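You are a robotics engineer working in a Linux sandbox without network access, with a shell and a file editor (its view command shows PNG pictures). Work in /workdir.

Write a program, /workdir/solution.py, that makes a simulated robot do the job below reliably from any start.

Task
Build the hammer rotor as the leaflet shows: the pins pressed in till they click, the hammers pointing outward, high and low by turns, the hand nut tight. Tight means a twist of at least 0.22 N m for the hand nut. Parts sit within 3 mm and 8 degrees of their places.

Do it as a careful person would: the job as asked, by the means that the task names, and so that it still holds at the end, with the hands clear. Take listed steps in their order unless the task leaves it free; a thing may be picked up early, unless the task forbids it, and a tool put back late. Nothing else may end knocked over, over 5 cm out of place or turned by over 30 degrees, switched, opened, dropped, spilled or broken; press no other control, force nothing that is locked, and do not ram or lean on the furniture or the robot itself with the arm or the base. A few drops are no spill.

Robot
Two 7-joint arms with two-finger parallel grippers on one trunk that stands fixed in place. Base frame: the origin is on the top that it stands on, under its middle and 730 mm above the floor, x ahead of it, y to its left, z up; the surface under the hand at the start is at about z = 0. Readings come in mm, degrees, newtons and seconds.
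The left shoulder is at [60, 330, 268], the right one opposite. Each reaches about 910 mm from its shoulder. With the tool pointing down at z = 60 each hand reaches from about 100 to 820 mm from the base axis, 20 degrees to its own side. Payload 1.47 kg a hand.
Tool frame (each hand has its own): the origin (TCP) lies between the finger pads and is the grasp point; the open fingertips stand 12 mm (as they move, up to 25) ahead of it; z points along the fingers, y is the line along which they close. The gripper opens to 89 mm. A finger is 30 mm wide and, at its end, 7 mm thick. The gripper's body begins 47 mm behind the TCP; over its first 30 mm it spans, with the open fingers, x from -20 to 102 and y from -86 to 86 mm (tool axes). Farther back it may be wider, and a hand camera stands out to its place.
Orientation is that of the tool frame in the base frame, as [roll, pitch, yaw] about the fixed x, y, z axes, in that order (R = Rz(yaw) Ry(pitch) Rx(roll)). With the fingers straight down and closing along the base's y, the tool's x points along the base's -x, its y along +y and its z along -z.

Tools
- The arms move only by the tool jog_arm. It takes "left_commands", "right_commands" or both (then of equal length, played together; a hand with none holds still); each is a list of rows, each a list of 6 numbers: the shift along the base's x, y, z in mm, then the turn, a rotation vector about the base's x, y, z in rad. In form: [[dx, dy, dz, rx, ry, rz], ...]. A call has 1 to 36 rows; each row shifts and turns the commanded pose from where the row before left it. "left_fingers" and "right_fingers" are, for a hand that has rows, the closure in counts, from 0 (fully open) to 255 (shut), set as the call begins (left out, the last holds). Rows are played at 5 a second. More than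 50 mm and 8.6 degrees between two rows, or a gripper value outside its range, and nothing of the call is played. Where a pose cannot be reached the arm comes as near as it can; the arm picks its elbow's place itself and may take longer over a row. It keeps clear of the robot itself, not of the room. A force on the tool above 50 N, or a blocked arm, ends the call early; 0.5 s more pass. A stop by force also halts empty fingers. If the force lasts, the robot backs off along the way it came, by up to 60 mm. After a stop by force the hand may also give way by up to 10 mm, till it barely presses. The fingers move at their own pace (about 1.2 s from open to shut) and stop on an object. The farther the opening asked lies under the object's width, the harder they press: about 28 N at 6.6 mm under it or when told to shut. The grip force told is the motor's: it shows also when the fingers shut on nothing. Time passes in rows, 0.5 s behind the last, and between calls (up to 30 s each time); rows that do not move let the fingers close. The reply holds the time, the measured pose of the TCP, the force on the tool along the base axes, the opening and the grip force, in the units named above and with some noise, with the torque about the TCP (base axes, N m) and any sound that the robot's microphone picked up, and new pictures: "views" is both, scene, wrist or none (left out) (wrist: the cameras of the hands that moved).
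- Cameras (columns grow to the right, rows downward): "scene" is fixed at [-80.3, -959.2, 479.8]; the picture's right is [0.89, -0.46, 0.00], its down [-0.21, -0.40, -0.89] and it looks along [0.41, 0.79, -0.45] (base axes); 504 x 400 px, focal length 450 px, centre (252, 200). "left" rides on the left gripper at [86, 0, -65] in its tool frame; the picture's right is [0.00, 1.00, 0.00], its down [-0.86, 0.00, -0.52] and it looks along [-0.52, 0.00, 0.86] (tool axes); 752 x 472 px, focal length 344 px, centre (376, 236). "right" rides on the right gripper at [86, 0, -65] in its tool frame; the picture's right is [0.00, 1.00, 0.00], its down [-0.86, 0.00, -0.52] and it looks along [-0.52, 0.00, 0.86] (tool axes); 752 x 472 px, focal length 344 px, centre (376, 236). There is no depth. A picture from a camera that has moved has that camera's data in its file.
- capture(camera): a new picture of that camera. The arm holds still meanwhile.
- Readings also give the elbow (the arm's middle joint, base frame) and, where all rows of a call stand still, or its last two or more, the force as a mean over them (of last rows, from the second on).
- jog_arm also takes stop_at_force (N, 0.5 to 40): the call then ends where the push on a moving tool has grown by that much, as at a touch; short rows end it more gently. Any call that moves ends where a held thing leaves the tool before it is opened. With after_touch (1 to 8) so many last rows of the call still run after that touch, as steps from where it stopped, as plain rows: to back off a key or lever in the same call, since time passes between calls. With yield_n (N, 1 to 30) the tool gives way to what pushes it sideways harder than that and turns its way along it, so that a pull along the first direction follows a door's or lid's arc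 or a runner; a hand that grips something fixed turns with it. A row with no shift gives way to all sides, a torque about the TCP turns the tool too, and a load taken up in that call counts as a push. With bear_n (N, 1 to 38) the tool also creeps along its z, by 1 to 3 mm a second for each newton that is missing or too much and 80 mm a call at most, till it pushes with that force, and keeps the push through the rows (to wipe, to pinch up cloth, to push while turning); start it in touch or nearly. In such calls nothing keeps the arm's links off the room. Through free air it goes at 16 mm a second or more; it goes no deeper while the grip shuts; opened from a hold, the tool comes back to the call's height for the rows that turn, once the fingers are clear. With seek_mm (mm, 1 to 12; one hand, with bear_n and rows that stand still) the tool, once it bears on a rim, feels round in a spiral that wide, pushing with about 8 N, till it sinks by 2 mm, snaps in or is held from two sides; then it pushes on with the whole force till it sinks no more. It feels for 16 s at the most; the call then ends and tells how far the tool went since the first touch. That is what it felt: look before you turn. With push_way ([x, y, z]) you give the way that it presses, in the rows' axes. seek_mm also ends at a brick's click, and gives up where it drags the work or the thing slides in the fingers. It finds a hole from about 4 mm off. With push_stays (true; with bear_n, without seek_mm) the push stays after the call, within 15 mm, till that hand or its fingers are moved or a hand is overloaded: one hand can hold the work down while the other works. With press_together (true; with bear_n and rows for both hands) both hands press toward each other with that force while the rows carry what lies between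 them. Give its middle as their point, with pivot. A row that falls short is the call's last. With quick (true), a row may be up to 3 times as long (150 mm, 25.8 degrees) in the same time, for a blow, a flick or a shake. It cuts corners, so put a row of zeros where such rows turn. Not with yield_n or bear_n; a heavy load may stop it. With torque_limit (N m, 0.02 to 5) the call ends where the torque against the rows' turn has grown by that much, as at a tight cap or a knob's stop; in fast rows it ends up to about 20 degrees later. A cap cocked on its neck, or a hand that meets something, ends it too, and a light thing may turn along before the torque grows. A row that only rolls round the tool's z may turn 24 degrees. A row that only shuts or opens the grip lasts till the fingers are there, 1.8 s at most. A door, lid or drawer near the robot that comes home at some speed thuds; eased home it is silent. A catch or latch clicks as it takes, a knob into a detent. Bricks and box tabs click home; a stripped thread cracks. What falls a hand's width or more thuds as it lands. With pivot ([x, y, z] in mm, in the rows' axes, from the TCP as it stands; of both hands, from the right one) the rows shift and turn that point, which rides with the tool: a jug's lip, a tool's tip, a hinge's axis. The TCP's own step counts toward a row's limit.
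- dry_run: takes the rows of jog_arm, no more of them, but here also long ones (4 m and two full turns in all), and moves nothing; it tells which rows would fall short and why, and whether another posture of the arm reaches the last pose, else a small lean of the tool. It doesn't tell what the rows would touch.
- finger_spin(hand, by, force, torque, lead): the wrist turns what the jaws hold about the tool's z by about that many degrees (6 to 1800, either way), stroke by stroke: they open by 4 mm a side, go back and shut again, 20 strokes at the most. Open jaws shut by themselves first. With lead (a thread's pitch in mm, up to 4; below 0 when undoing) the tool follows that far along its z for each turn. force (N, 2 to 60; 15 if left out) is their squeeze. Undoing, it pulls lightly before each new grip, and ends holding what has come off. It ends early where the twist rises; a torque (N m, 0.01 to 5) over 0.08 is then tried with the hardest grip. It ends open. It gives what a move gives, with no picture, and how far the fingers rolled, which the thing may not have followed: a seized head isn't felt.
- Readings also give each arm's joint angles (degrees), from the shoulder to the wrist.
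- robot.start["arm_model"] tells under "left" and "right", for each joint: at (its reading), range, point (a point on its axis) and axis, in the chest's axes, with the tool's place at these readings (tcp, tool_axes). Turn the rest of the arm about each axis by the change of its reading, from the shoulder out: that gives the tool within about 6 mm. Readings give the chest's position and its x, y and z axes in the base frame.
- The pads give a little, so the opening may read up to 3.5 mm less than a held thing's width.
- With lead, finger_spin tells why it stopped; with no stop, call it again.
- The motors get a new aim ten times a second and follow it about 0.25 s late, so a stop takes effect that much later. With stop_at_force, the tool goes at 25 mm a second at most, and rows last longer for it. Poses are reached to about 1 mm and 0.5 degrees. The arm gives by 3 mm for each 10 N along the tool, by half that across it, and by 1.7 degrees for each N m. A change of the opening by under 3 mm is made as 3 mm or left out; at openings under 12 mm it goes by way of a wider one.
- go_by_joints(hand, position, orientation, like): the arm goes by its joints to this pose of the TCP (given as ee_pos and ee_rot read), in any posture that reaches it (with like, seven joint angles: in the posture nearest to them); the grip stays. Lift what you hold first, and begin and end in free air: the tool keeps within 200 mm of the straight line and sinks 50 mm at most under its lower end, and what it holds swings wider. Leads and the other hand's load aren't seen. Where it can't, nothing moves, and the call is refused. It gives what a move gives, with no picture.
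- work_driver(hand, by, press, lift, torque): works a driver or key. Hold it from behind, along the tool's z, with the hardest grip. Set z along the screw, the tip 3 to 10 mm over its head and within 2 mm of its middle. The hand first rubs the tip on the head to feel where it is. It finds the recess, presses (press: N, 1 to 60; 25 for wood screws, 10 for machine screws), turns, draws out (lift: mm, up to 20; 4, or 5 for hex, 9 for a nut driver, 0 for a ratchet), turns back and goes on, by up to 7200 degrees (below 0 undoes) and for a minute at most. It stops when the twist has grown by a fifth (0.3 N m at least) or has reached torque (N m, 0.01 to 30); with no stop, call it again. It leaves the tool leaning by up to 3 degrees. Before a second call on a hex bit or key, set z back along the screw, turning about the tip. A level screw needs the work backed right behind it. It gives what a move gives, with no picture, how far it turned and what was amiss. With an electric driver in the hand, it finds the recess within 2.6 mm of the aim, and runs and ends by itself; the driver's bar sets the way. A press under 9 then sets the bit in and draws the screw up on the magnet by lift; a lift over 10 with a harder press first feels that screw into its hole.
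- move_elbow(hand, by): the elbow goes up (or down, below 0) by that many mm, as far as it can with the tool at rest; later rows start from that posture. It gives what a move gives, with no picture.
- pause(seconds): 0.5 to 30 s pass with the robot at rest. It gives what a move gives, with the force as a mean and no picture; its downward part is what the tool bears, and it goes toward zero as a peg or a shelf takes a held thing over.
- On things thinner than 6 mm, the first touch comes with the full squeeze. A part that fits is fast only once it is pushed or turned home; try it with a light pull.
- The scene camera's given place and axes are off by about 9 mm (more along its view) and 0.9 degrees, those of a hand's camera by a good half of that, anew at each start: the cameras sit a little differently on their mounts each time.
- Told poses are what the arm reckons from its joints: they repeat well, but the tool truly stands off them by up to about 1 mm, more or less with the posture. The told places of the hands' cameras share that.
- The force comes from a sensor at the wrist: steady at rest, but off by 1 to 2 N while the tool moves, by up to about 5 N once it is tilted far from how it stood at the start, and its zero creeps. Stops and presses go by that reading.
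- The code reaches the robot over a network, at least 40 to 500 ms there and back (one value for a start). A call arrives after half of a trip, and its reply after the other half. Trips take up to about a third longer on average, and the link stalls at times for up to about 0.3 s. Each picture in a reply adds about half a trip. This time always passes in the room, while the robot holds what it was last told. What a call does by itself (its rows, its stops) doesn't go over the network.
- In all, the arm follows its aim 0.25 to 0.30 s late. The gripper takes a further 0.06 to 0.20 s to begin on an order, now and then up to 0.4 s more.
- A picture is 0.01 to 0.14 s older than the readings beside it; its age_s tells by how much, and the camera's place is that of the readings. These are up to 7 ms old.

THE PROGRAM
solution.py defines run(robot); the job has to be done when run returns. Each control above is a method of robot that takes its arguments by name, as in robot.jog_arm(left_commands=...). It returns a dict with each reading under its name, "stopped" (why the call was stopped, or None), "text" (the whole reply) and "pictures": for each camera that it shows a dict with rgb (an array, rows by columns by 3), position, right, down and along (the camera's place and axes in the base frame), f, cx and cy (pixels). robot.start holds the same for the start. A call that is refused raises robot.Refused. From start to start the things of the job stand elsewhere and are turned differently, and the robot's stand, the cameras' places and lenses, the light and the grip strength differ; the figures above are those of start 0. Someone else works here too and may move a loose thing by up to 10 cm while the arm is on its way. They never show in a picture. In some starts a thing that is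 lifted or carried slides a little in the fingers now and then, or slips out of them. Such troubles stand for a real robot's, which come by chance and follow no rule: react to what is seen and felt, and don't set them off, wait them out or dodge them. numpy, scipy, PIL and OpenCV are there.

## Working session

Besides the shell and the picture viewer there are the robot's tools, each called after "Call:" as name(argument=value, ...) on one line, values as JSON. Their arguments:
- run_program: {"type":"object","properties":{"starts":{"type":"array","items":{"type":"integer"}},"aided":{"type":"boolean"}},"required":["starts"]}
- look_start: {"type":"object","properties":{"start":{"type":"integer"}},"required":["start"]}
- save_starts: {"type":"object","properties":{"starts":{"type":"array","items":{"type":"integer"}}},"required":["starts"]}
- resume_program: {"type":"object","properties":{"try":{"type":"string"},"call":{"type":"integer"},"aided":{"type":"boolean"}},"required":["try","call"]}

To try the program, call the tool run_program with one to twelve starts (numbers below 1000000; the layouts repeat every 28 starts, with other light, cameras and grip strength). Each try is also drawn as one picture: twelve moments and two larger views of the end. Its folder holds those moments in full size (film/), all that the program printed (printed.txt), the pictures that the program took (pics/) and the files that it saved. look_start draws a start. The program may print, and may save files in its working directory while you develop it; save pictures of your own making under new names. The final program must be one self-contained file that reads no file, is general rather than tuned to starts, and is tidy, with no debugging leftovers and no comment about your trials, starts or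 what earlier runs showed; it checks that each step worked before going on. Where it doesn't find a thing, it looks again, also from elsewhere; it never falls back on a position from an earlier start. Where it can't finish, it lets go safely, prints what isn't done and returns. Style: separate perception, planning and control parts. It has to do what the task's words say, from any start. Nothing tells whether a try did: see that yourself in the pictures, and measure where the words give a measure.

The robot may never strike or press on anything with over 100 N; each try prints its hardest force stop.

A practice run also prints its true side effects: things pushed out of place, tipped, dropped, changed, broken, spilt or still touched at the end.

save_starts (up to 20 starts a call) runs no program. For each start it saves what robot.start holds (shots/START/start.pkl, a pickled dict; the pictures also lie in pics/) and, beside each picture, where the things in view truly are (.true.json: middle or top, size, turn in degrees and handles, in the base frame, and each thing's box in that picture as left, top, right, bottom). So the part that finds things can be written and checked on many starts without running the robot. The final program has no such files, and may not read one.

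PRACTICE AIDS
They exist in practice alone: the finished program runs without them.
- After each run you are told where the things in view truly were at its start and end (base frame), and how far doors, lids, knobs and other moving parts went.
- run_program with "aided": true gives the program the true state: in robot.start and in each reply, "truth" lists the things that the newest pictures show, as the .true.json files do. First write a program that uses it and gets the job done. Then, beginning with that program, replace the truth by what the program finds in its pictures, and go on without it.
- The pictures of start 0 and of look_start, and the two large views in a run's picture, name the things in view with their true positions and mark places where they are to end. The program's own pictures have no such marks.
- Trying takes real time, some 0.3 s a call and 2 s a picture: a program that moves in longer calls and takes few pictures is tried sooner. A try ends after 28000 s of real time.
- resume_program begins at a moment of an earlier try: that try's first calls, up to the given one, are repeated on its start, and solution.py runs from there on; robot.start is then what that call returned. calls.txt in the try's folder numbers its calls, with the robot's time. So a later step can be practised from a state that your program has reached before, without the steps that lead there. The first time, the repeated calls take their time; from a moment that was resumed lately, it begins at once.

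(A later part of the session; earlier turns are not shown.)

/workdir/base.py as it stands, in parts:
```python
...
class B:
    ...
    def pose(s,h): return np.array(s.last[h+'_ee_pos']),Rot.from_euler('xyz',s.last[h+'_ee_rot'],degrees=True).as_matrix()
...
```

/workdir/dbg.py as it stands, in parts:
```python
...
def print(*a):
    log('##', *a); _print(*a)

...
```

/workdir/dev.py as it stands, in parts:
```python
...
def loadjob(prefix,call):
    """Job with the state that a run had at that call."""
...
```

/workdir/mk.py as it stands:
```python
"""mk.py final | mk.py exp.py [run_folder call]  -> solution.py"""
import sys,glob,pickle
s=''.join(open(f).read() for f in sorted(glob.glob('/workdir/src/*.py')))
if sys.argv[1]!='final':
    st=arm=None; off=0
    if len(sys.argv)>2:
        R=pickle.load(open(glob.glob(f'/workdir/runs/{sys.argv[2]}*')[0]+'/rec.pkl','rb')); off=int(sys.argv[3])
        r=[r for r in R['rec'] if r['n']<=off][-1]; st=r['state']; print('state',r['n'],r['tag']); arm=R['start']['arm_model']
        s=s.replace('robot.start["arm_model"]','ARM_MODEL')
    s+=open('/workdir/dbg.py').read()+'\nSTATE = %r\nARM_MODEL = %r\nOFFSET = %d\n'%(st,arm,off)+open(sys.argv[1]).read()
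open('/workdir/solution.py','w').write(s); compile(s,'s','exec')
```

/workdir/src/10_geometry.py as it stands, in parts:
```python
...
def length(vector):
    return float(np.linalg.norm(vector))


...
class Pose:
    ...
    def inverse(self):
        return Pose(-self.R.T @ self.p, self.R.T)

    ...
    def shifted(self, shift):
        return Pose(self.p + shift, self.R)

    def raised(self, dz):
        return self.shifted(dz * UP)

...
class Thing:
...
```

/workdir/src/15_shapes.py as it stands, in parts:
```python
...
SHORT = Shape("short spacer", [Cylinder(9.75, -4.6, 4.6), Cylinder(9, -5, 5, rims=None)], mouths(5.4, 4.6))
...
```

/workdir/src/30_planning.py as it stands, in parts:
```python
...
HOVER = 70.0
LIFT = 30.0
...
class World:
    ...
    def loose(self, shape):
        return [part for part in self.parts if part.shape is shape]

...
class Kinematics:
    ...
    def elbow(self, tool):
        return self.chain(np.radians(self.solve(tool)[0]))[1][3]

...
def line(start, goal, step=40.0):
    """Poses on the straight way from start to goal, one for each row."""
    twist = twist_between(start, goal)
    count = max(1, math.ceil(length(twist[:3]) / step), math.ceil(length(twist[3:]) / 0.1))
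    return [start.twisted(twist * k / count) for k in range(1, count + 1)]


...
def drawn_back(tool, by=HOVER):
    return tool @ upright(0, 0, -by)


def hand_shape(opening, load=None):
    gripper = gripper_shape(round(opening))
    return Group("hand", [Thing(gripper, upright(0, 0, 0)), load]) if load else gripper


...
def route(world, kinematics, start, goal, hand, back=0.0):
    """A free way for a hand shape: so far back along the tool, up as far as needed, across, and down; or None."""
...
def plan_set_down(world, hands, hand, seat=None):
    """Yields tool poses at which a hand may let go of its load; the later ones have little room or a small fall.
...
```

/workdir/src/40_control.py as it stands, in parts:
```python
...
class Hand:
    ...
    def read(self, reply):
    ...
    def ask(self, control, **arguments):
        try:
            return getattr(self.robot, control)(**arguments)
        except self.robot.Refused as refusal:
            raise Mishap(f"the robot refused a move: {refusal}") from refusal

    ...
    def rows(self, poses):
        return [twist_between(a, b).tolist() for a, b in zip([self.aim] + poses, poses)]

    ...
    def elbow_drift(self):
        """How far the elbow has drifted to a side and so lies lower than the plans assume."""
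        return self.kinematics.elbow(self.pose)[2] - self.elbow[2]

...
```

```bash
cd /workdir; cat src/50_job.py
```

```text
# ======================================================================================
# The job: looking round, and building the rotor step by step
# ======================================================================================

TABLE = ((0, -800), (960, 800))
ATTEMPTS = 12


class Lookout:
    """Keeps the world up to date by taking the hand cameras to where they see it."""

    def __init__(self, crew):
        self.crew, self.world = crew, crew.world

    def survey(self, second_look=False):
        return [view for hand in sorted(self.crew.hands, key=lambda hand: hand.parked)
                for view in self.crew.look_from(hand, survey_poses(hand.kinematics, second_look))]

    def look_round(self, hand, point, distance=300, count=3, skew=0):
        return self.crew.look_from(hand, plan_views(self.world, hand.kinematics, point, distance, count, skew=skew))

    def calibrate(self, hand):
        """Finds the true mount of a hand camera from views of the bare hub."""
        rotor = self.world.rotor
        for _ in range(3):
            point = rotor.pose.p + 40 * UP
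            views = self.look_round(hand, point, 350, 2, 25) + self.look_round(hand, point, 225, 3, -25)
            if len(views) >= 3 and (pose := calibrate(views, rotor.pose)):
                rotor.pose = pose
                return
            rotor.pose = find_hub(views[-2:]) or rotor.pose
        raise Mishap(f"the {hand.side} camera does not see the hub well")

    def get_bearings(self):
        world = self.world
        for hand in self.crew.hands:
            self.crew.unwind(hand)
        views = self.survey()
        if not (hub := find_hub(views) or find_hub(self.survey(second_look=True))):
            raise Mishap("the rotor hub is not to be seen")
        world.rotor = Thing(world.rotor_shape(), hub)
        world.fixtures = world.body + find_fixtures(Survey(views, *TABLE))
        for hand in sorted(self.crew.hands, key=lambda hand: hand.parked):
            self.calibrate(hand)
        self.take_stock(views if length(world.rotor.pose.p - hub.p) < 30 else self.survey())

    def take_stock(self, views):
        """Finds everything in the views, and looks again from elsewhere if something is missing."""
        self.read_table(views)
        if any(map(self.world.missing, PART_COUNTS)):
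            self.read_table(views + self.survey(second_look=True))

    def read_table(self, views):
        world = self.world
        survey = Survey(views, *TABLE)
        world.table = survey.table
        world.fixtures = max(world.body + find_fixtures(survey), world.fixtures, key=len)
        if (fit := find_rotor(survey, world.rotor)).quality > SEEN:
            world.rotor.pose = fit.pose
        known, world.parts = world.parts, []
        wanted = {shape: world.missing(shape) for shape in PART_COUNTS}
        world.parts = find_parts(survey, world.things(), wanted, known, world.doubts)

    def rotor_is_there(self, views, blockers=()):
        """Corrects the rotor's pose from the views; False if they do not show it about there."""
        fit = track(views, self.world.rotor, blockers)
        if fit.quality > SEEN and fit.points > 100:
            self.world.rotor.pose = fit.pose
            return True
        return False

    def look_for_rotor(self, hand, newest=None):
        """Finds the rotor, and how its hammers point, from several sides; returns those views.

        The newest seat may or may not hold its part.
        """
        rotor = self.world.rotor
        views = self.look_round(hand, rotor.pose.p + 40 * UP, 310)
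        if not views:
            raise Mishap(f"the {hand.side} camera cannot be brought to the rotor")
        survey = Survey(views, rotor.pose.p[:2] - 200, rotor.pose.p[:2] + 200)
        guesses = [rotor, self.world.rotor_with(newest)] if newest else [rotor]
        fit = max((find_rotor(survey, guess) for guess in guesses), key=lambda fit: fit.quality)
        if fit.quality < SEEN:
            raise Mishap("the rotor is not where it was")
        rotor.pose = fit.pose
        for seat in [seat for seat in self.world.mounted if seat.shape is HAMMER]:
            self.is_seated(views, seat)
        return views

    def is_seated(self, views, seat, least=SEEN):
        """Whether the views show a part on that seat; if so, it counts as part of the rotor from now on."""
        fit = find_seated(views, Thing(seat.shape, seat.pose), self.world.rotor_without(seat))
        place = swung(seat.pose, wrap(fit.pose.yaw - seat.pose.yaw), 4) if seat.shape is HAMMER else seat.pose
        off = fit.pose.p - place.p
        if fit.quality < least or length(off[:2]) > 3 or not -3 < off[2] < 3.5 + NUT_TRAVEL * (seat.shape is NUT):
            return False
        self.world.mount(seat, {HAMMER: fit.pose, NUT: seat.pose.raised(off[2])}.get(seat.shape, seat.pose))
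        return True

    def check_seat(self, hand, seat):
        """Makes sure, from where the hand is or else from all round, that a part sits on its seat."""
        views = [hand.look()]
        if not (self.rotor_is_there(views, [Thing(seat.shape, self.world.rotor.pose @ seat.pose)])
                and self.is_seated(views, seat) and seat not in self.world.askew()):
            if not self.is_seated(self.look_for_rotor(hand, seat), seat):
                raise Mishap("it is not to be seen on its seat")


class Job:
    def __init__(self, robot):
        self.crew = Crew(robot)
        self.hands, self.world = self.crew.hands, self.crew.world
        self.lookout = Lookout(self.crew)
        self.seats = [seat for step in leaflet_steps() for seat in step]
        self.clicked = set()
        self.tight = False

    def take(self, hand, part, grasp):
        """Picks up a part from over it; False if it has moved, so that the grasp must be planned anew."""
        fit = track([hand.look()], part, self.world.things([part]))
        tool = fit.pose @ part.pose.inverse() @ grasp.tool
        try:
            if fit.quality < SEEN:
                raise Mishap(f"the {part.shape.name} is not where it was")
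            part.pose = fit.pose
            if length(tool.p - grasp.tool.p) > 3.5:
                return False
            reach_in(hand, tool)
            if part.shape is WASHER and self.world.floor_gap(Thing(hand_shape(grasp.width), tool.raised(-3))) < 0:
                if not hand.feel_to(tool.raised(-7), 3, 6):
                    hand.move(tool)
            close_on(hand, grasp.width)
        except Mishap:
            self.world.doubts.append(part.pose.p)
            self.world.failed_poses.append((hand, grasp.tool))
            hand.move(grasp.hover)
            raise
        self.world.parts.remove(part)
        place = hand.pose.into((tool @ grasp.inhand).p) * [1, 0, 1]
        hand.load, hand.load_width = Thing(part.shape, Pose(place, grasp.inhand.R)), grasp.width
        if not hand.move(hand.aim.raised(LIFT), 8) or not hand.load:
            raise Mishap(f"the {part.shape.name} did not come up in the fingers")
        return True

    def set_down(self, hand, seat=None):
        """Puts the load on a free spot, upright if the grasp allows it, from where it can go on to the seat."""
        load = hand.load
        for tool in plan_set_down(self.world, self.hands, hand, seat):
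            if self.crew.go(hand, tool.raised(LIFT), onward=[tool]):
                if load.shape is PIN and (tool @ load.pose).tilt < 45:
                    lower_onto(hand, tool, SOCKETS.top - BOARD_TOP, 6)
                else:
                    hand.feel_to(tool.raised(-4), 4, 12)
                release(hand, 40)
                self.world.parts.append(come_to_rest(self.world, load, tool))
                return
        raise Mishap(f"there is no room to set the {load.shape.name} down")

    def push_free(self, part):
        """Pushes a part that cannot be taken as it lies with the shut fingertips; False if no hand can."""
        for hand, start, end in itertools.islice(plan_push(self.world, self.crew.nearest_first(part.pose.p), part), 8):
            if self.crew.go(hand, drawn_back(start), 0, [start, end]):
                if not hand.feel_to(start, 5):
                    hand.feel_to(end, 5, 12)
                hand.move(drawn_back(hand.aim))
                self.world.doubts.append(part.pose.p)
                return True
        return False

    def swing_aside(self, part):
        """Swings a hammer away from a part that lies under or beside it; False if there is none to swing."""
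        for seat in [seat for seat in self.world.mounted if seat.shape is HAMMER and seat not in self.world.askew(30)]:
            hammer = Thing(HAMMER, self.world.rotor.pose @ self.world.mounted[seat])
            away = -np.sign(hammer.pose.into(part.pose.p)[1])
            if gap(part, [hammer], 35) < 35 and any(self.swing_hammer(seat, away * angle) for angle in (75, 50)):
                return True
        return False

    def go_to_part(self, seat, parts):
        """Takes a hand over the handiest of the parts for a seat, or else over a part that is in the way of one.

        A part that has fallen at the rotor comes first, before it is walled in.
        Returns the hand, the part, the grasp, and whether that grasp takes the part straight to the seat; or None.
        """
        world = self.world
        in_the_way = sorted((other for other in world.parts if other not in parts and gap(other, parts, 40) < 40),
                            key=lambda other: gap(other, parts, 40))
        at_rotor = [part for part in parts if length(part.pose.p - world.rotor.pose.p) < 115]
        for suits, part in dict.fromkeys([*itertools.product((True, False), at_rotor),
                                          *itertools.product((True, False), parts),
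                                          *itertools.product((False,), in_the_way)]):
            plans = plan_fetch(world, self.hands, part, seat) if suits else plan_restage(world, self.hands, part)
            for hand, grasp in plans:
                if self.crew.go(hand, grasp.hover, grasp.opening, grasp.in_and_out):
                    return hand, part, grasp, suits
                world.failed_poses.append((hand, grasp.tool))
        world.failed_poses.clear()
        return None

    def fetch(self, seat):
        """Returns a hand that holds a part for the seat; a part that lies badly is first set down better."""
        world = self.world
        for _ in range(7):
            parts = sorted(world.loose(seat.shape),
                           key=lambda part: part.pose.tilt + length(part.pose.p - world.rotor.pose.p) / 100)
            if plan := self.go_to_part(seat, parts):
                hand, part, grasp, suits = plan
                if self.take(hand, part, grasp):
                    if suits:
                        return hand
                    self.set_down(hand, seat if part in parts else None)
            elif not any(map(self.swing_aside, parts)):
                if any(map(self.push_free, parts)):
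                    raise Mishap(f"a {seat.shape.name} had to be pushed into the open")
                world.doubts += [part.pose.p for part in parts]
                raise Mishap(f"no {seat.shape.name} {'can be reached' if parts else 'is to be seen'}")
        raise Mishap(f"no {seat.shape.name} could be taken the right way up")

    def line_up(self, hand, seat):
        """Brings the load over its seat by sight; returns the tool pose that seats it, and the lean of its pin."""
        world = self.world
        for _ in range(4):
            load = hand.load
            spin = load and choose_spin(world, hand, seat, load.pose, hand.angles[6])
            planned = spin is not None and tool_at_seat(world, seat, spin, load.pose)
            if not planned or not self.crew.go(hand, over_seat(planned, seat), onward=[planned]):
                raise Mishap("the hand cannot bring it to its seat")
            view = hand.look()
            fit = find_load(view, load, [world.rotor])
            if not hand.load or fit.quality < SEEN:
                raise Mishap("it does not lie in the fingers as it did")
            load.pose = fit.pose
            if not self.lookout.rotor_is_there([view], hand.held()):
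                self.lookout.look_for_rotor(hand)
            elif length(((tool := tool_at_seat(world, seat, spin, load.pose)).p - planned.p)[:2]) < 3:
                return tool, pin_lean(view, world.rotor, *hand.held())
        raise Mishap("the part and its seat do not stay in line")

    def put_on(self, hand, seat):
        """Lowers the load onto its seat and lets go of it there; a pin that does not click is first lined up anew."""
        rest, enough = {NUT: (NUT_TRAVEL, 1.6), PIN: (4, 4)}.get(seat.shape, (0, 6))
        for tries_left in (2, 1, 0):
            tool, lean = self.line_up(hand, seat)
            is_on = lower_onto(hand, tool.raised(rest), entry_height(seat) - rest, enough, lean)
            if is_on and seat.shape is PIN and (hand.load or hand.heard_click):
                self.press_pin(hand, seat, (9, 12, 15))
                is_on = seat in self.clicked or not tries_left
            if is_on or not hand.load:
                break
            self.world.failed_poses.append((hand, tool))
            hand.feel_to(hand.aim.at_height(over_seat(tool, seat).p[2]), 12, 25)
        else:
            raise Mishap("it does not go onto its seat")
        if hand.load and seat.shape is NUT:
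            self.start_thread(hand)
        release(hand, max(140 - hand.pose.p[2], 35))

    def press_pin(self, hand, seat, forces):
        """Presses on the pin that the hand holds or touches, until it clicks."""
        centre = hand.held()[0].pose.p if hand.load else hand.aim.p
        ends = [free_turn(self.world, hand.kinematics, hand.aim.raised(3), hand.opening, centre, most)
                for most in (20, -20)]
        twist_in(hand, centre, ends, forces)
        if hand.heard_click:
            self.clicked.add(seat)

    def start_thread(self, hand):
        """Turns the held nut about the shaft as far as the wrist allows, so that its thread catches."""
        centre = self.world.rotor.pose.p
        end = free_turn(self.world, hand.kinematics, hand.aim, hand.opening, centre, -200)
        hand.play([turned(hand.aim, centre, angle).raised(NUT_PITCH * angle / 360)
                   for angle in np.linspace(0, end, int(-end / 8) + 2)], torque_limit=0.15)

    def fill(self, seat):
        if seat not in self.world.mounted:
            self.point_hammers()
            hand = self.fetch(seat)
            self.put_on(hand, seat)
            self.lookout.check_seat(hand, seat)
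        if seat.shape is PIN and seat not in self.clicked:
            self.press_home(seat)

    def press_home(self, seat):
        """Presses with the shut fingertips on a pin that stands in its hole but has not clicked."""
        top = self.world.rotor.pose.out(seat.pose.p + PIN.top * UP)
        for hand, turned_by in itertools.product(self.crew.nearest_first(top), (0, 60, -60, 120, -120)):
            tool = Pose(top + fingertip(0) * UP, about_z(hand.kinematics.bearing(top) + 180 + turned_by) @ FINGERS_DOWN)
            has_room = gap(Thing(hand_shape(0), tool), self.world.fixtures) > 15
            if has_room and self.crew.go(hand, tool.raised(50), 0, [tool]):
                before, hand.heard_click = self.world.rotor.pose, False
                if not self.lookout.rotor_is_there([hand.look()]):
                    raise Mishap("the rotor is not where it was")
                tool = self.world.rotor.pose @ before.inverse() @ tool
                if hand.feel_to(tool.raised(-5), 6) and hand.above(tool) > -2:
                    self.press_pin(hand, seat, (18, 28, 36))
                hand.move(tool.raised(50))
                break
        if seat not in self.clicked:
            raise Mishap("it does not click home")

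    def point_hammers(self):
        """Swings each hammer that has turned on its pin outward again."""
        for _ in range(8):
            if not any(map(self.swing_hammer, self.world.askew())):
                break

    def swing_hammer(self, seat, goal=0.0):
        """Guides a hammer between the fingers to an angle off outward, and looks; False if no hand gets there."""
        width = GRIPS[HAMMER][0]
        for hand in self.crew.nearest_first(self.world.rotor.pose.p):
            arc = plan_swing(self.world, hand.kinematics, seat, goal)
            if arc and self.crew.go(hand, arc[0].at_height(150), width + 14, [arc[0], arc[-1]]):
                if not hand.feel_to(arc[0], 5, 25):
                    hand.set_opening(width + 2)
                    hand.play(arc[1:], stop_at_force=8)
                    hand.set_opening(width + 14)
                hand.move(hand.aim.at_height(150))
                self.lookout.look_for_rotor(hand)
                return True
        return False

    def tighten(self, seat):
        """Screws the nut down until it withstands the twist, and looks whether it lies on the washer."""
        world = self.world
        for hand in self.crew.nearest_first(world.rotor.pose.p):
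            tool, stroke = plan_stroke(world, hand.kinematics, world.rotor.pose @ world.mounted[seat])
            onward = [screwed(tool, angle) for angle in np.linspace(0, stroke, 4)]
            if stroke >= 70 and self.crew.go(hand, tool.raised(35), GRIPS[NUT][0] + 14, onward):
                break
        else:
            raise Mishap("no hand can turn it")
        before = world.rotor.pose
        if not self.lookout.rotor_is_there([hand.look()]):
            raise Mishap("the rotor is not where it was")
        tool = tool.shifted(world.rotor.pose.p - before.p)
        reach_in(hand, tool)
        twist = screw_down(hand, stroke, world.mounted[seat].p[2] - seat.pose.p[2] + 3)
        hand.move(hand.aim.raised(35))
        world.mount(seat, seat.pose)
        views = self.lookout.look_for_rotor(hand)
        if not self.lookout.is_seated(views, seat) or world.mounted[seat].p[2] > seat.pose.p[2] + 2.5:
            raise Mishap("it does not lie on the washer")
        if twist < TIGHT:
            raise Mishap(f"it withstood only {twist:.2f} N m")
        self.tight = True
        print(f"The hand nut withstood {twist:.2f} N m.")

    def finish(self, seat):
        if not self.tight:
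            self.tighten(seat)
        else:
            self.lookout.look_for_rotor(self.crew.nearest_first(self.world.rotor.pose.p)[0])
        self.point_hammers()
        if self.world.askew(7.5):
            raise Mishap("a hammer does not point outward")

    def recover(self, seat):
        """Frees the hands and looks at everything afresh, closely where the trouble was."""
        hand = min(self.hands, key=lambda hand: hand.parked)
        place = (hand.pose @ upright(0, 0, fingertip(hand.opening))).at_height(20).p
        back_off(hand)
        if hand.load:
            self.set_down(hand, seat if hand.holds(seat.shape) else None)
        views = self.lookout.look_round(hand, place)
        with suppress(Mishap):
            all_round = self.lookout.look_for_rotor(hand, seat)
            if seat not in self.world.mounted and self.lookout.is_seated(all_round, seat, CLEARLY_SEEN):
                return
            views += all_round
        self.lookout.take_stock(views + self.lookout.survey())

    def persist(self, label, step, seat=None):
        """Does a step, and after a mishap tries it again; the work at a seat from a fresh look at things."""
        for attempt in range(ATTEMPTS):
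            try:
                if attempt and seat:
                    self.recover(seat)
                return step(seat) if seat else step()
            except Mishap as mishap:
                print(f"{label}: {mishap}")
        raise Mishap(f"Gave up at: {label}")

    def build(self):
        self.persist("first look", self.lookout.get_bearings)
        for seat in self.seats:
            self.persist(seat.label, self.fill, seat)
        self.persist("tightening the hand nut", self.finish, self.seats[-1])

    def clear_hands(self):
        """Lets go of anything held where it cannot fall, and takes the arms out of the way."""
        for hand in self.hands:
            with suppress(Mishap):
                back_off(hand)
                if hand.load:
                    self.set_down(hand)
            with suppress(Mishap):
                if hand.load:
                    hand.feel_to(hand.aim.at_height(0), 4, 25)
                    release(hand, 40)
                self.crew.park(hand)

    def undone(self):
        return ([f"{seat.label} is not on the rotor" for seat in self.seats if seat not in self.world.mounted]
                + [f"{seat.label} has not clicked" for seat in self.world.mounted
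                   if seat.shape is PIN and seat not in self.clicked]
                + [f"{seat.label} does not point outward" for seat in self.world.askew(7.5)]
                + ["the hand nut is not tight"] * (not self.tight))


def run(robot):
    job = Job(robot)
    try:
        job.build()
        print("The rotor is built.")
    except Mishap as mishap:
        print(mishap, *job.undone(), sep="\nNot done: ")
    finally:
        job.clear_hands()
```

```bash
cd /workdir; ./lg 055_start369 | grep -n "no room" | head -3; ./lg 055_start369 | awk '/no room/{print NR; exit}' > /tmp/n; n=$(cat /tmp/n); ./lg 055_start369 | sed -n "$((n-22)),$((n+8))p" | cut -c1-260
```

```text
326:## B0: there is no room to set the short spacer down
403:## B0: there is no room to set the short spacer down
480:## B0: there is no room to set the short spacer down
346 dry_run {right 15} right hand would fall short: row 1 15 (row 1: the arm would meet the robots body; short by 28.0 mm and 0.0 degrees; another posture of the arm reaches the last pose)
347 dry_run {right 15} right hand would fall short: row 1 (row 1: the arm would meet the robots body; short by 28.0 mm and 0.0 degrees; another posture of the arm reaches the last pose)
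348 dry_run {right 17} right hand would fall short: row 1 (row 1: the arm would meet the robots body; short by 28.0 mm and 0.0 degrees; another posture of the arm reaches the last pose)
349 dry_run {right 16} right hand would fall short: row 1 (row 1: the arm would meet the robots body; short by 28.0 mm and 0.0 degrees; another posture of the arm reaches the last pose)
350 dry_run {right 17} right hand would fall short: row 1 (row 1: the arm would meet the robots body; short by 28.0 mm and 0.0 degrees; another posture of the arm reaches the last pose)
351 dry_run {right 19} right hand would fall short: row 1 (row 1: the arm would meet the robots body; short by 28.0 mm and 0.0 degrees; another posture of the arm reaches the last pose)
352 dry_run {right 31} right hand would fall short: row 1 (row 1: the arm would meet the robots body; short by 28.0 mm and 0.0 degrees; another posture of the arm reaches the last pose)
353 dry_run {right 33} right hand would fall short: row 1 (row 1: the arm would meet the robots body; short by 28.0 mm and 0.0 degrees; another posture of the arm reaches the last pose)
354 dry_run {right 15} right hand would fall short: row 1 (row 1: the arm would meet the robots body; short by 28.0 mm and 0.0 degrees; another posture of the arm reaches the last pose)
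355 dry_run {right 15} right hand would fall short: row 1 (row 1: the arm would meet the robots body; short by 28.0 mm and 0.0 degrees; another posture of the arm reaches the last pose)
356 dry_run {right 17} right hand would fall short: row 1 (row 1: the arm would meet the robots body; short by 28.0 mm and 0.0 degrees; another posture of the arm reaches the last pose)
357 dry_run {right 33} right hand would fall short: row 1 (row 1: the arm would meet the robots body; short by 28.0 mm and 0.0 degrees; another posture of the arm reaches the last pose)
358 dry_run {right 15} right hand would fall short: row 1 (row 1: the arm would meet the robots body; short by 28.0 mm and 0.0 degrees; another posture of the arm reaches the last pose)
359 dry_run {right 16} right hand would fall short: row 1 (row 1: the arm would meet the robots body; short by 28.0 mm and 0.0 degrees; another posture of the arm reaches the last pose)
360 dry_run {right 15} right hand would fall short: row 1 15 (row 1: the arm would meet the robots body; short by 28.0 mm and 0.0 degrees; another posture of the arm reaches the last pose)
361 dry_run {right 15} right hand would fall short: row 1 (row 1: the arm would meet the robots body; short by 28.0 mm and 0.0 degrees; another posture of the arm reaches the last pose)
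362 dry_run {right 17} right hand would fall short: row 1 (row 1: the arm would meet the robots body; short by 28.0 mm and 0.0 degrees; another posture of the arm reaches the last pose)
363 dry_run {right 16} right hand would fall short: row 1 (row 1: the arm would meet the robots body; short by 28.0 mm and 0.0 degrees; another posture of the arm reaches the last pose)
364 dry_run {right 17} right hand would fall short: row 1 (row 1: the arm would meet the robots body; short by 28.0 mm and 0.0 degrees; another posture of the arm reaches the last pose)
365 dry_run {right 19} right hand would fall short: row 1 (row 1: the arm would meet the robots body; short by 28.0 mm and 0.0 degrees; another posture of the arm reaches the last pose)
366 dry_run {right 31} right hand would fall short: row 1 (row 1: the arm would meet the robots body; short by 28.0 mm and 0.0 degrees; another posture of the arm reaches the last pose)
367 dry_run {right 33} right hand would fall short: row 1 (row 1: the arm would meet the robots body; short by 28.0 mm and 0.0 degrees; another posture of the arm reaches the last pose)
## B0: there is no room to set the short spacer down
== mark 367 recover wall958
368 t686 {right 23 stop_at_force: 15} [164.9 303.3 39.3] [179.8 19.8 -45.2] F [0.5 -0.4 -1.2] T [0.09 0.09 -0.01] w 19.1 27.6 ez403  | right hand out of reach approached as far as the arm can: row 1 (row 1: the arm would meet the robots body; short by 5.0 mm a
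369 dry_run {right 22} right hand would fall short: row 1 (row 1: the arm would meet the robots body; short by 28.0 mm and 0.0 degrees; another posture of the arm reaches the last pose)
370 dry_run {right 21} right hand would fall short: row 1 (row 1: the arm would meet the robots body; short by 28.0 mm and 0.0 degrees; another posture of the arm reaches the last pose)
371 dry_run {right 19} right hand would fall short: row 1 (row 1: the arm would meet the robots body; short by 28.0 mm and 0.0 degrees; another posture of the arm reaches the last pose)
372 dry_run {right 24} right hand would fall short: row 1 (row 1: the arm would meet the robots body; short by 28.0 mm and 0.0 degrees; another posture of the arm reaches the last pose)
373 dry_run {right 26} right hand would fall short: row 1 (row 1: the arm would meet the robots body; short by 28.0 mm and 0.0 degrees; another posture of the arm reaches the last pose)
374 dry_run {right 28} right hand would fall short: row 1 (row 1: the arm would meet the robots body; short by 28.0 mm and 0.0 degrees; another posture of the arm reaches the last pose)
```

```bash
cd /workdir; ./lg 055_start369 | sed -n "225,262p" | cut -c1-420
```

```text
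271 t564 {right 1 views: wrist} [574.9 -79.4 348.2] [-179.7 -22.0 -90.1] F [0.3 -0.2 -1.1] T [-0.04 0.03 -0.03] w 0.0 22.3 ez468  | 
273 t568 {right 13 f255} [434.8 -60.7 347.9] [-179.7 -22.1 0.2] F [0.4 -0.1 -0.9] T [0.01 -0.02 -0.01] w 0.0 22.5 ez551  | 
274 t569 {right 1 views: wrist} [434.9 -60.6 347.8] [-179.7 -22.1 0.1] F [0.4 -0.2 -1.0] T [0.01 -0.02 -0.01] w 0.0 22.3 ez551  | 
276 t572 {right 6 f255} [234.1 -90.3 347.7] [179.9 -22.2 0.1] F [0.4 -0.2 -1.0] T [0.02 0.0 0.0] w 0.0 22.3 ez452  | 
277 t573 {right 1 views: wrist} [234.4 -90.3 347.7] [179.8 -22.2 0.0] F [0.4 0.0 -0.9] T [-0.01 0.0 -0.01] w 0.0 22.3 ez452  | 
  # track rotor [-0.1  0.   0. ] [ 0.   0.  -0.1] q0.67 n965 TRUE-est [-0.8 -0.3  0. ] y-178.0 T0
  # find_rotor [-0.1  0.   0. ] [ 0.   0.  -0.1] q0.67 n965
  # parts hamme 254,-659,19 q0.61; hamme 236,-549,19 q0.55; hamme 246,-604,19 q0.55; hamme 226,-494,19 q0.51; hand  434,-640,16 q0.72; long  417,155,23 q0.83; long  505,74,23 q0.76; long  505,-10,23 q0.66; long  339,-94,10 T90 q0.58; pin 450,135,43 q0.50; pin 450,79,43 q0.49; pin 452,23,43 q0.43; pin 450,-35,43 q0.39; rotor 345,-452,20 q0.66; short 168,303,5 q0.77; short 270,180,8 T26 q0.75; short 300,31,13 q0.67; sh
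  # fixtures [(board [366.0 51.0 0.0] 0) (sockets [366.0 51.0 0.0] 0) (board [328.0 -561.0 0.0] 10) (rails [328.0 -561.0 0.0] 10) (pedestal [328.0 -561.0 0.0] 10) (leaflet [569.0 -260.0 0.0] 1)]
278 dry_run {right 18} right hand would fall short: row 10 11 12 13 14 15 16 17 18 (row 10: the arm would meet the other arm; short by 41.0 mm and 3.0 degrees; no clear posture reaches the last pose from here; it does with the tool turned by [5.0 14.0 0.0] degrees about the base axes)
279 dry_run {right 21} right hand would fall short: row 12 13 14 15 16 17 18 19 20 21 (row 12: the arm would meet the other arm; short by 16.0 mm and 1.0 degrees; no clear posture reaches the last pose from here; it does with the tool turned by [5.0 14.0 0.0] degrees about the base axes)
280 t605 {right 1} [233.9 -90.4 369.9] [179.9 -22.1 0.0] F [0.3 0.3 -0.8] T [-0.03 -0.02 -0.03] w 0.0 22.6 ez456  | 
281 t608 go_by_joints {hand: right} [249.6 -599.8 370.2] [-179.9 0.0 -54.9] F [0.6 0.0 -0.9] T [0.0 0.07 -0.01] w 0.0 22.3 ez551  | 
282 dry_run {right 29} right hand would fall short: row 22 23 24 25 26 27 28 29 (row 22: the arm would meet the other arm; short by 33.0 mm and 1.0 degrees; no clear posture reaches the last pose from here; it does with the tool turned by [5.0 14.0 0.0] degrees about the base axes)
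283 t610 go_by_joints {hand: left} [249.4 599.9 369.4] [179.8 -0.1 54.7] F [-0.3 0.6 -0.3] T [-0.12 -0.06 0.0] w 0.0 20.6 ez504  | 
284 dry_run {right 29} right hand would fall short: row 23 24 25 26 27 28 29 (row 23: the arm would meet the other arm; short by 18.0 mm and 1.0 degrees; no clear posture reaches the last pose from here; it does with the tool turned by [5.0 14.0 0.0] degrees about the base axes)
285 dry_run {right 29} right hand would fall short: row 23 24 25 26 27 28 29 (row 23: the arm would meet the other arm; short by 10.0 mm and 1.0 degrees; no clear posture reaches the last pose from here; it does with the tool turned by [15.0 0.0 0.0] degrees about the base axes)
286 dry_run {right 29} right hand would fall short: row 26 27 28 29 (row 26: the arm would meet the robots body; short by 51.0 mm and 0.0 degrees; another posture of the arm reaches the last pose)
287 dry_run {right 29} right hand would fall short: row 26 27 28 29 (row 26: the arm would meet the robots body; short by 58.0 mm and 0.0 degrees; another posture of the arm reaches the last pose)
289 t625 {right 25 f176} [181.2 288.3 97.0] [179.9 19.8 -45.2] F [0.4 -0.1 -0.6] T [0.02 0.08 0.01] w 27.9 0.1 ez403  | 
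  # plan lower spacer 2 right [168. 303.   5.] T0 RESTAGE lean19 [11.96 -0.   22.96] cost17.7
##   r 111 b -14 tilt 0 grasp right 20 True
290 t626 {right 1 views: wrist} [181.3 288.4 97.1] [179.9 19.8 -45.2] F [0.3 -0.2 -0.5] T [0.03 0.05 -0.01] w 27.9 0.1 ez403  | 
  # track short spacer [ 0.9 -2.2  0. ] [ 0.   0.  -0.1] q0.81 n65 TRUE-est [-1.5  1.2  0. ] y-114.0 T0
291 t631 {right 18 stop_at_force: 6} [164.9 302.7 31.3] [179.8 19.8 -45.2] F [0.4 0.1 -0.5] T [0.0 0.07 0.0] w 27.9 0.1 ez400  | 
292 t632 {right 1 f255} [164.9 302.7 31.4] [179.9 19.8 -45.2] F [0.6 0.1 -0.6] T [0.0 0.09 0.01] w 19.1 27.7 ez400  | 
293 t634 {right 4} [164.8 303.3 39.4] [179.8 19.8 -45.2] F [0.7 -0.3 -0.8] T [0.05 0.11 -0.01] w 19.1 28.1 ez403  | right hand out of reach approached as far as the arm can: row 2 (row 2: the arm would meet the robots body; short by 7.0 mm and 0.0 degrees)
294 dry_run {right 22} right hand would fall short: row 1 (row 1: the arm would meet the robots body; short by 28.0 mm and 0.0 degrees; another posture of the arm reaches the last pose)
295 dry_run {right 21} right hand would fall short: row 1 (row 1: the arm would meet the robots body; short by 28.0 mm and 0.0 degrees; another posture of the arm reaches the last pose)
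296 dry_run {right 19} right hand would fall short: row 1 (row 1: the arm would meet the robots body; short by 28.0 mm and 0.0 degrees; another posture of the arm reaches the last pose)
297 dry_run {right 24} right hand would fall short: row 1 (row 1: the arm would meet the robots body; short by 28.0 mm and 0.0 degrees; another posture of the arm reaches the last pose)
298 dry_run {right 26} right hand would fall short: row 1 (row 1: the arm would meet the robots body; short by 28.0 mm and 0.0 degrees; another posture of the arm reaches the last pose)
299 dry_run {right 28} right hand would fall short: row 1 (row 1: the arm would meet the robots body; short by 28.0 mm and 0.0 degrees; another posture of the arm reaches the last pose)
300 dry_run {right 15} right hand would fall short: row 1 2 3 (row 1: the arm would meet the robots body; short by 37.0 mm and 0.0 degrees; another posture of the arm reaches the last pose)
301 dry_run {right 15} right hand would fall short: row 1 (row 1: the arm would meet the robots body; short by 28.0 mm and 0.0 degrees; another posture of the arm reaches the last pose)
302 dry_run {right 30} right hand would fall short: row 1 (row 1: the arm would meet the robots body; short by 28.0 mm and 0.0 degrees; another posture of the arm reaches the last pose)
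303 dry_run {right 15} right hand would fall short: row 1 (row 1: the arm would meet the robots body; short by 28.0 mm and 0.0 degrees; another posture of the arm reaches the last pose)
304 dry_run {right 15} right hand would fall short: row 1 (row 1: the arm would meet the robots body; short by 28.0 mm and 0.0 degrees; another posture of the arm reaches the last pose)
```

```bash
cd /workdir; grep -n "def routes" -B2 -A48 src/30_planning.py; grep -n "class Grasp" -A32 src/30_planning.py; grep -n "def drawn_back" -A6 src/30_planning.py;  grep -n "^LIFT" src/*.py; grep -n "def overhead" -A8 src/30_planning.py
```

```text
230-
231-
232:def routes(world, kinematics, start, goal, hand):
233-    """Yields a free way that begins upward, and for a leaning tool one that begins by backing out."""
234-    backs = (0, HOVER) if start.tilt > 8 else (0,)
235-    return filter(None, (route(world, kinematics, start, goal, hand, back) for back in backs))
236-
237-
238-def side_up(shape, pose):
239-    """The same resting pose with the part's z upward, where both its faces are alike."""
240-    flip = pose.R[2, 2] < 0 and shape not in ONE_WAY_UP
241-    return Pose(pose.p, pose.R @ about_x(180)) if flip else pose
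242-
243-
244-# Width of each part between the pads, and how far below its top the fingertips reach.
245-GRIPS = {PIN: (10, 28), LONG: (19.5, 17), SHORT: (19.5, 8), HAMMER: (22, 6.5),
246-         DISC: (35.5, 12), WASHER: (34, 6), NUT: (40, 11)}
247-FLOOR_ROOM = 1.2
248-
249-
250-@dataclass(eq=False)
251-class Grasp:
252-    """A tool pose on a part; inhand is the part's pose in the tool frame."""
253-    tool: Pose
254-    inhand: Pose
255-    width: float
256-    cost: float = 0.0
257-    opening: float = 0.0
258-
259-    @property
260-    def hover(self):
261-        return drawn_back(self.tool)
262-
263-    @property
264-    def in_and_out(self):
265-        """The way from the hover to the part, and away with it."""
266-        return [self.tool, self.tool.raised(LIFT), self.hover.raised(LIFT), self.hover.raised(2 * LIFT)]
267-
268-
269-def straight_grasps(part):
270-    """Grasps from the part's upper face, from which it can go straight onto the rotor."""
271-    shape, pose = part.shape, side_up(part.shape, part.pose)
272-    if pose.R[2, 2] < math.cos(math.radians(75 if shape is DISC else 50)):
273-        return
274-    width, depth = GRIPS[shape]
275-    if shape is HAMMER:
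276-        choices = [(pose @ upright(0, 0, 0, end), -9, lean, yaw)
277-                   for end in (0, 180) for lean in (0, 13, 24) for yaw in (0, 180)]
278-    elif pose.tilt > 12:
279-        uphill = pose @ upright(0, 0, 0, heading(pose.R[2]))
280-        choices = [(uphill, shift, 0, yaw) for shift in (0, 4, 7) for yaw in (0, 180)]
251:class Grasp:
252-    """A tool pose on a part; inhand is the part's pose in the tool frame."""
253-    tool: Pose
254-    inhand: Pose
255-    width: float
256-    cost: float = 0.0
257-    opening: float = 0.0
258-
259-    @property
260-    def hover(self):
261-        return drawn_back(self.tool)
262-
263-    @property
264-    def in_and_out(self):
265-        """The way from the hover to the part, and away with it."""
266-        return [self.tool, self.tool.raised(LIFT), self.hover.raised(LIFT), self.hover.raised(2 * LIFT)]
267-
268-
269-def straight_grasps(part):
270-    """Grasps from the part's upper face, from which it can go straight onto the rotor."""
271-    shape, pose = part.shape, side_up(part.shape, part.pose)
272-    if pose.R[2, 2] < math.cos(math.radians(75 if shape is DISC else 50)):
273-        return
274-    width, depth = GRIPS[shape]
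275-    if shape is HAMMER:
276-        choices = [(pose @ upright(0, 0, 0, end), -9, lean, yaw)
277-                   for end in (0, 180) for lean in (0, 13, 24) for yaw in (0, 180)]
278-    elif pose.tilt > 12:
279-        uphill = pose @ upright(0, 0, 0, heading(pose.R[2]))
280-        choices = [(uphill, shift, 0, yaw) for shift in (0, 4, 7) for yaw in (0, 180)]
281-    else:
282-        choices = [(pose @ upright(0, 0, 0, yaw), shift, 0, 0) for yaw in range(0, 360, 15) for shift in (0, -8, 8)]
283-    for (frame, shift, lean, yaw), lift in itertools.product(choices, (0, 1.3 + max(depth - 2 * shape.top, 0))):
199:def drawn_back(tool, by=HOVER):
200-    return tool @ upright(0, 0, -by)
201-
202-
203-def hand_shape(opening, load=None):
204-    gripper = gripper_shape(round(opening))
205-    return Group("hand", [Thing(gripper, upright(0, 0, 0)), load]) if load else gripper
src/30_planning.py:9:LIFT = 30.0
208:def overhead(hand, tool):
209-    """The height of the TCP at which the hand and its load pass over every loose thing, wherever it stands."""
210-    return SHAFT_TOP + 14 - (hand.surface @ tool.R[2]).min()
211-
212-
213-def route(world, kinematics, start, goal, hand, back=0.0):
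214-    """A free way for a hand shape: so far back along the tool, up as far as needed, across, and down; or None."""
215-    things, clear = world.things(), drawn_back(start, back)
216-    at_start, at_clear, at_goal = (gap(Thing(hand, pose), things, 13) for pose in (start, clear, goal))
```

```bash
cd /workdir; sed -n 195,236p src/30_planning.py; cat > t76.py <<'E'
from dev import *
job=loadjob('055_start369',293)
R=job.hands[0]; w=job.world
print(R.load)
R.aim=R.pose=Pose(np.array([164.8,303.3,39.4]),Rotation.from_euler('xyz',[179.8,19.8,-45.2],degrees=True).as_matrix())
if not R.load:
    part=min(w.loose(SHORT),key=lambda p:length(p.pose.p-R.pose.p)); w.parts.remove(part)
    R.load=Thing(SHORT,R.pose.raised(-8).inverse()@part.pose)
R.opening=19.1
sh=hand_shape(19.1,R.load)
for tool in itertools.islice(plan_set_down(w,job.hands,R,None),4):
    for back in (0,HOVER):
        r=route(w,R.kinematics,R.aim,tool.raised(LIFT),sh,back)
        print(back,tool.p, r and [p.p.round() for p in r[:5]])
E
python3 t76.py
```

```text
        poses.append(Pose(place, turn(lean * share) @ start.R @ about_z(roll * share)))
    return poses


def drawn_back(tool, by=HOVER):
    return tool @ upright(0, 0, -by)


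def hand_shape(opening, load=None):
    gripper = gripper_shape(round(opening))
    return Group("hand", [Thing(gripper, upright(0, 0, 0)), load]) if load else gripper


def overhead(hand, tool):
    """The height of the TCP at which the hand and its load pass over every loose thing, wherever it stands."""
    return SHAFT_TOP + 14 - (hand.surface @ tool.R[2]).min()


def route(world, kinematics, start, goal, hand, back=0.0):
    """A free way for a hand shape: so far back along the tool, up as far as needed, across, and down; or None."""
    things, clear = world.things(), drawn_back(start, back)
    at_start, at_clear, at_goal = (gap(Thing(hand, pose), things, 13) for pose in (start, clear, goal))
    room = min(at_start, max(at_clear, 3), at_goal) - 1
    low = max(overhead(hand, pose) for pose in (start, goal))
    heights = [low] + [z for z in (210, 270, 330, 380) if z > low]
    for height, round_shoulder in itertools.product(heights, (False, True)):
        first, last = (pose.at_height(max(pose.p[2], height)) for pose in (clear, goal))
        across = sweep(kinematics, first, last, round_shoulder)
        poses = (line(start, clear) if back else []) + (line(clear, first) if height > clear.p[2] + 1 else [])
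        poses += across + line(last, goal, 25)
        fine = (pose for a, b in zip([start] + poses, poses) for pose in line(a, b, 22))
        if (all(gap(Thing(hand, pose), things, 15) >= room for pose in fine)
                and all(kinematics.posture(pose, world.fixtures) is not None for pose in across[::-2])):
            return poses
    return None


def routes(world, kinematics, start, goal, hand):
    """Yields a free way that begins upward, and for a leaning tool one that begins by backing out."""
    backs = (0, HOVER) if start.tilt > 8 else (0,)
    return filter(None, (route(world, kinematics, start, goal, hand, back) for back in backs))

None
0 [340.66 107.01  39.42] None
70.0 [340.66 107.01  39.42] [array([173., 295.,  72.]), array([182., 287., 105.]), array([182., 287., 129.]), array([182., 287., 152.]), array([194., 273., 152.])]
0 [339.92 106.99  39.42] None
70.0 [339.92 106.99  39.42] [array([173., 295.,  72.]), array([182., 287., 105.]), array([182., 287., 129.]), array([182., 287., 152.]), array([195., 272., 152.])]
0 [339.19 107.17  39.42] None
70.0 [339.19 107.17  39.42] [array([173., 295.,  72.]), array([182., 287., 105.]), array([182., 287., 129.]), array([182., 287., 152.]), array([197., 269., 152.])]
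0 [341.37 107.21  39.42] None
70.0 [341.37 107.21  39.42] [array([173., 295.,  72.]), array([182., 287., 105.]), array([182., 287., 129.]), array([182., 287., 152.]), array([192., 275., 152.])]
```

```bash
cd /workdir; cat dbg.py | head -120
```

```text
# ---- development harness ----
import pickle, time, base64, traceback, re
np.set_printoptions(precision=2, suppress=True, linewidth=200)
_SHAPES = {v.name: v for v in list(globals().values()) if isinstance(v, Shape)}
_LOG = open('log.txt', 'w')
_print = print
def log(*a):
    _print(*a, file=_LOG, flush=True)
def print(*a):
    log('##', *a); _print(*a)

class Logged:
    def __init__(self, robot):
        self._r, self.start, self.Refused, self.n = robot, robot.start, robot.Refused, 0
    def __getattr__(self, name):
        f = getattr(self._r, name)
        def call(**kw):
            r = f(**kw); self.n += 1
            if r.get('pictures') and 'truth' in r: _TRUTH[:] = r['truth']
            side = kw.get('hand') or ('left' if 'left_commands' in kw else 'right' if 'right_commands' in kw else self.__dict__.get('last', 'left'))
            self.last = side
            args = {k: (len(v) if 'commands' in k else v) for k, v in kw.items() if k not in ('like', 'position', 'orientation')}
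            if name == 'dry_run':
                if 'fall short' in r['text']: log(self.n, name, args, r['text'][:400])
            else:
                extra = [l for l in r['text'].split('\n') if not re.match(r'(time|left_|right_|chest|left joints|right joints)', l)]
                log(self.n, 't%.0f cpu%.0f' % (r.get('time', -1), time.process_time()), name, args, r.get(side + '_ee_pos'), r.get(side + '_ee_rot'), 'F', r.get(side + '_force'), 'T', r.get(side + '_torque'),
                    'w', r.get(side + '_grip_width'), r.get(side + '_finger_force'), 'q', np.round(r.get(side + '_joint angles')).astype(int).tolist(), 'ez%d' % r[side + '_elbow'][2], 'STOP' if r['stopped'] else '', '|', ' '.join(extra).replace("; the commanded pose now lies on the row's line, as far along as the tool got", '').replace('the force on the tool changed by as much as was asked', 'asked force')[:500])
            return r
        return call

def dump(job):
    w = job.world
    t = lambda x: (x.shape.name, x.pose.p.tolist(), x.pose.R.tolist())
    return dict(fixtures=[t(x) for x in w.fixtures], parts=[t(x) for x in w.parts], rotor=t(w.rotor) if w.rotor else None,
                members=[t(x) for x in w.rotor.shape.members] if w.rotor else [],
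                mounted={s.label: (p.p.tolist(), p.R.tolist()) for s, p in w.mounted.items()}, clicked=[s.label for s in job.clicked], tight=job.tight,
                hands={h.side: (h.mount.error.p.tolist(), h.mount.error.R.tolist(), h.mount.known, h.parked, t(h.load) if h.load else None, h.load_width) for h in job.hands})

class _Bare:
    def is_bare(self, p, r): return 150 < p[0] < 620
    def bears(self, p): return 0 < p[0] < 700

def restore(job, d):
    w = job.world
    P = lambda p, R: Pose(np.array(p), np.array(R))
    t = lambda x: Thing(_SHAPES[x[0]], P(*x[1:]))
    w.fixtures, w.parts = [t(x) for x in d['fixtures']], [t(x) for x in d['parts']]
    S = {s.label: s for s in job.seats}
    w.mounted = {S[k]: P(*v) for k, v in d['mounted'].items()}
    w.rotor = Thing(w.rotor_shape(), P(*d['rotor'][1:])) if d['rotor'] else None
    w.table = _Bare()
    job.clicked, job.tight = {S[k] for k in d['clicked']}, d['tight']
    for h in job.hands:
        p, R, k, parked, load, h.load_width = d['hands'][h.side]
        h.mount.error, h.mount.known, h.parked, h.load = P(p, R), k, parked, t(load) if load else None

_REC = []
_TRUTH = []
def mark(job, tag=''):
    _REC.append(dict(n=job.hands[0].robot.n, tag=tag, state=dump(job)))
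    log('== mark', job.hands[0].robot.n, tag, 'cpu%.0f wall%.0f' % (time.process_time(), time.time() - _T0))
_T0 = time.time()

def spy(name, after, owner=None):
    f = getattr(owner, name) if owner else globals()[name]
    def g(*a, **k):
        r = f(*a, **k)
        try: after(r, *a, **k)
        except Exception: log(traceback.format_exc())
        return r
    setattr(owner, name, g) if owner else globals().__setitem__(name, g)
def _d(a, b): return '%s %s' % ((a.p - b.p).round(1), np.degrees(rotvec_of(a.R @ b.R.T)).round(1))
def _q(f): return 'q%.2f n%d' % (f.quality, f.points)
def _true(name, p):
    c = [t for t in _TRUTH if t['name'].endswith(name)]
    if not c: return ''
    t = min(c, key=lambda t: length(np.array(t['centre']) - p))
    return 'TRUE-est %s y%s T%s' % ((np.array(t['centre']) - p).round(1), t.get('yaw'), t.get('tilt'))
spy('track', lambda r, v, t, *a, **k: log('  # track', t.shape.name, _d(r.pose, t.pose), _q(r), _true('hub' if t.shape.name == 'rotor' else t.shape.name, r.pose.p + 53 * UP * (t.shape.name == 'rotor'))))
spy('find_load', lambda r, v, l, *a: log('  # load', _d(r.pose, l.pose), _q(r), _true(l.shape.name, (v.tool @ r.pose).p)))
spy('find_seated', lambda r, v, s, w: log('  # seated', s.shape.name, round(s.pose.yaw), _d(s.pose.inverse() @ r.pose, upright(0, 0, 0)), _q(r)))
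spy('find_rotor', lambda r, s, t: log('  # find_rotor', _d(r.pose, t.pose), _q(r)))
spy('find_hub', lambda r, v: log('  # find_hub', r and r.p))
spy('calibrate', lambda r, v, g: log('  # calibrate', len(v), r and _d(r, g), v[0].mount.error.p, [round(judge([x], HUB, r or g).quality, 2) for x in v]))
spy('find_parts', lambda r, s, th, *a: log('  # parts', *['%s %s%s q%.2f;' % (p.shape.name[:5], ','.join('%.0f' % c for c in p.pose.p), ' T%d' % p.pose.tilt * int(p.pose.tilt > 1), judge(s.views_of(p.pose.p, th), p.shape, p.pose, th).quality) for p in sorted(r, key=lambda p: p.shape.name)]))
spy('read_table', lambda r, lo, v: log('  # fixtures', [(t.shape.name, t.pose.p.round().tolist(), round(t.pose.yaw)) for t in lo.world.fixtures[3:]]), Lookout)
spy('push_free', lambda r, j, p: log('  # push', p.shape.name, p.pose.p.round(), r), Job)
spy('swing_hammer', lambda r, j, s, *a: log('  # swing', s.label, a, r), Job)
spy('peck', lambda r, h, t, e: log('  # pecked', (h.pose.p - t.p).round(1)))
spy('go_to_part', lambda r, j, s, ps: log('  # no plan', s.label) if not r else log('  # plan', s.label, r[0].side, r[1].pose.p.round(), 'T%d' % r[1].pose.tilt, 'direct' if r[3] else 'RESTAGE', 'lean%d' % r[2].tool.tilt, r[2].inhand.p, 'cost%.1f' % r[2].cost), Job)
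spy('lower_onto', lambda r, h, t, e, n, a=0: log('  # lowered', r, (h.pose.p - t.p).round(1), 'entry', round(e, 1), 'lean', np.round(a, 1)))
spy('persist', lambda r, j, label, *a: mark(j, 'done ' + label), Job)
spy('fetch', lambda r, j, s: mark(j, 'holding ' + s.label), Job)
spy('set_down', lambda r, j, h, *a: mark(j, 'set down'), Job)
_recover = Job.recover
def _rec(job, seat): mark(job, 'recover'); _recover(job, seat)
Job.recover = _rec

def run(robot):
    robot = Logged(robot)
    robot.n = OFFSET
    job = Job(robot)
    init = View.__init__
    def recording(self, picture, mount, tool, opening):
        init(self, picture, mount, tool, opening)
        _REC.append(dict(n=robot.n, tag='view', side=[h.side for h in job.hands if h.mount is mount][0], pic={k: v for k, v in picture.items() if k != 'rgb'},
                         tool=(tool.p, tool.R), opening=opening, state=dump(job), truth=list(_TRUTH)))
    View.__init__ = recording
    try:
        if STATE:
            restore(job, STATE); job.lookout.get_bearings = lambda: None
        main(job)
    except Exception:
        print(traceback.format_exc())
    mark(job, 'end')
    import resource; log('maxrss', resource.getrusage(resource.RUSAGE_SELF).ru_maxrss // 1024)
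    pickle.dump(dict(rec=_REC, start={**{k: v for k, v in robot.start.items() if k != 'pictures'}, 'arm_model': ARM_MODEL or robot.start['arm_model']}), open('rec.pkl', 'wb'))
```

```bash
cd /workdir; ls -d runs/055*; cat > p14.py <<'E'
def main(job):
    R, L = job.hands
    def probe(tag):
        out = []
        for name, g in (('up', R.aim.raised(30)), ('back', drawn_back(R.aim, 35)), ('+x', R.aim.shifted([20, 0, 5])), ('-y', R.aim.shifted([0, -20, 5])), ('+x+z', R.aim.shifted([25, 0, 25]))):
            t = R.ask("dry_run", right_commands=R.rows(line(R.aim, g, 8)))["text"]
            out.append(name + (' NO' if 'fall short' in t else ' ok'))
        print(tag, R.pose.p, R.elbow, R.angles, 'drift', R.elbow_drift(), R.kinematics.elbow(R.pose), out)
    probe('start')
    for by in (30, 60, -60, -60):
        try:
            r = R.ask("move_elbow", hand='right', by=by); R.read(r); print(r['text'][-300:])
        except Mishap as m: print(m)
        probe(f'elbow {by}')
E
python3 mk.py p14.py 055_start369 293; head -3 runs/055_start369*/calls.txt; sed -n '290,296p' runs/055_start369*/calls.txt | cut -c1-150
```

```text
runs/055_start360
runs/055_start364
runs/055_start367
runs/055_start369
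runs/055_start376
runs/055_start382
state 290 view
1 1.8 s jog_arm
2 5.0 s go_by_joints
3 6.5 s jog_arm
290 626.2 s jog_arm
291 630.9 s jog_arm
292 632.3 s jog_arm
293 633.6 s jog_arm
294 634.2 s dry_run
295 634.7 s dry_run
296 635.3 s dry_run
```

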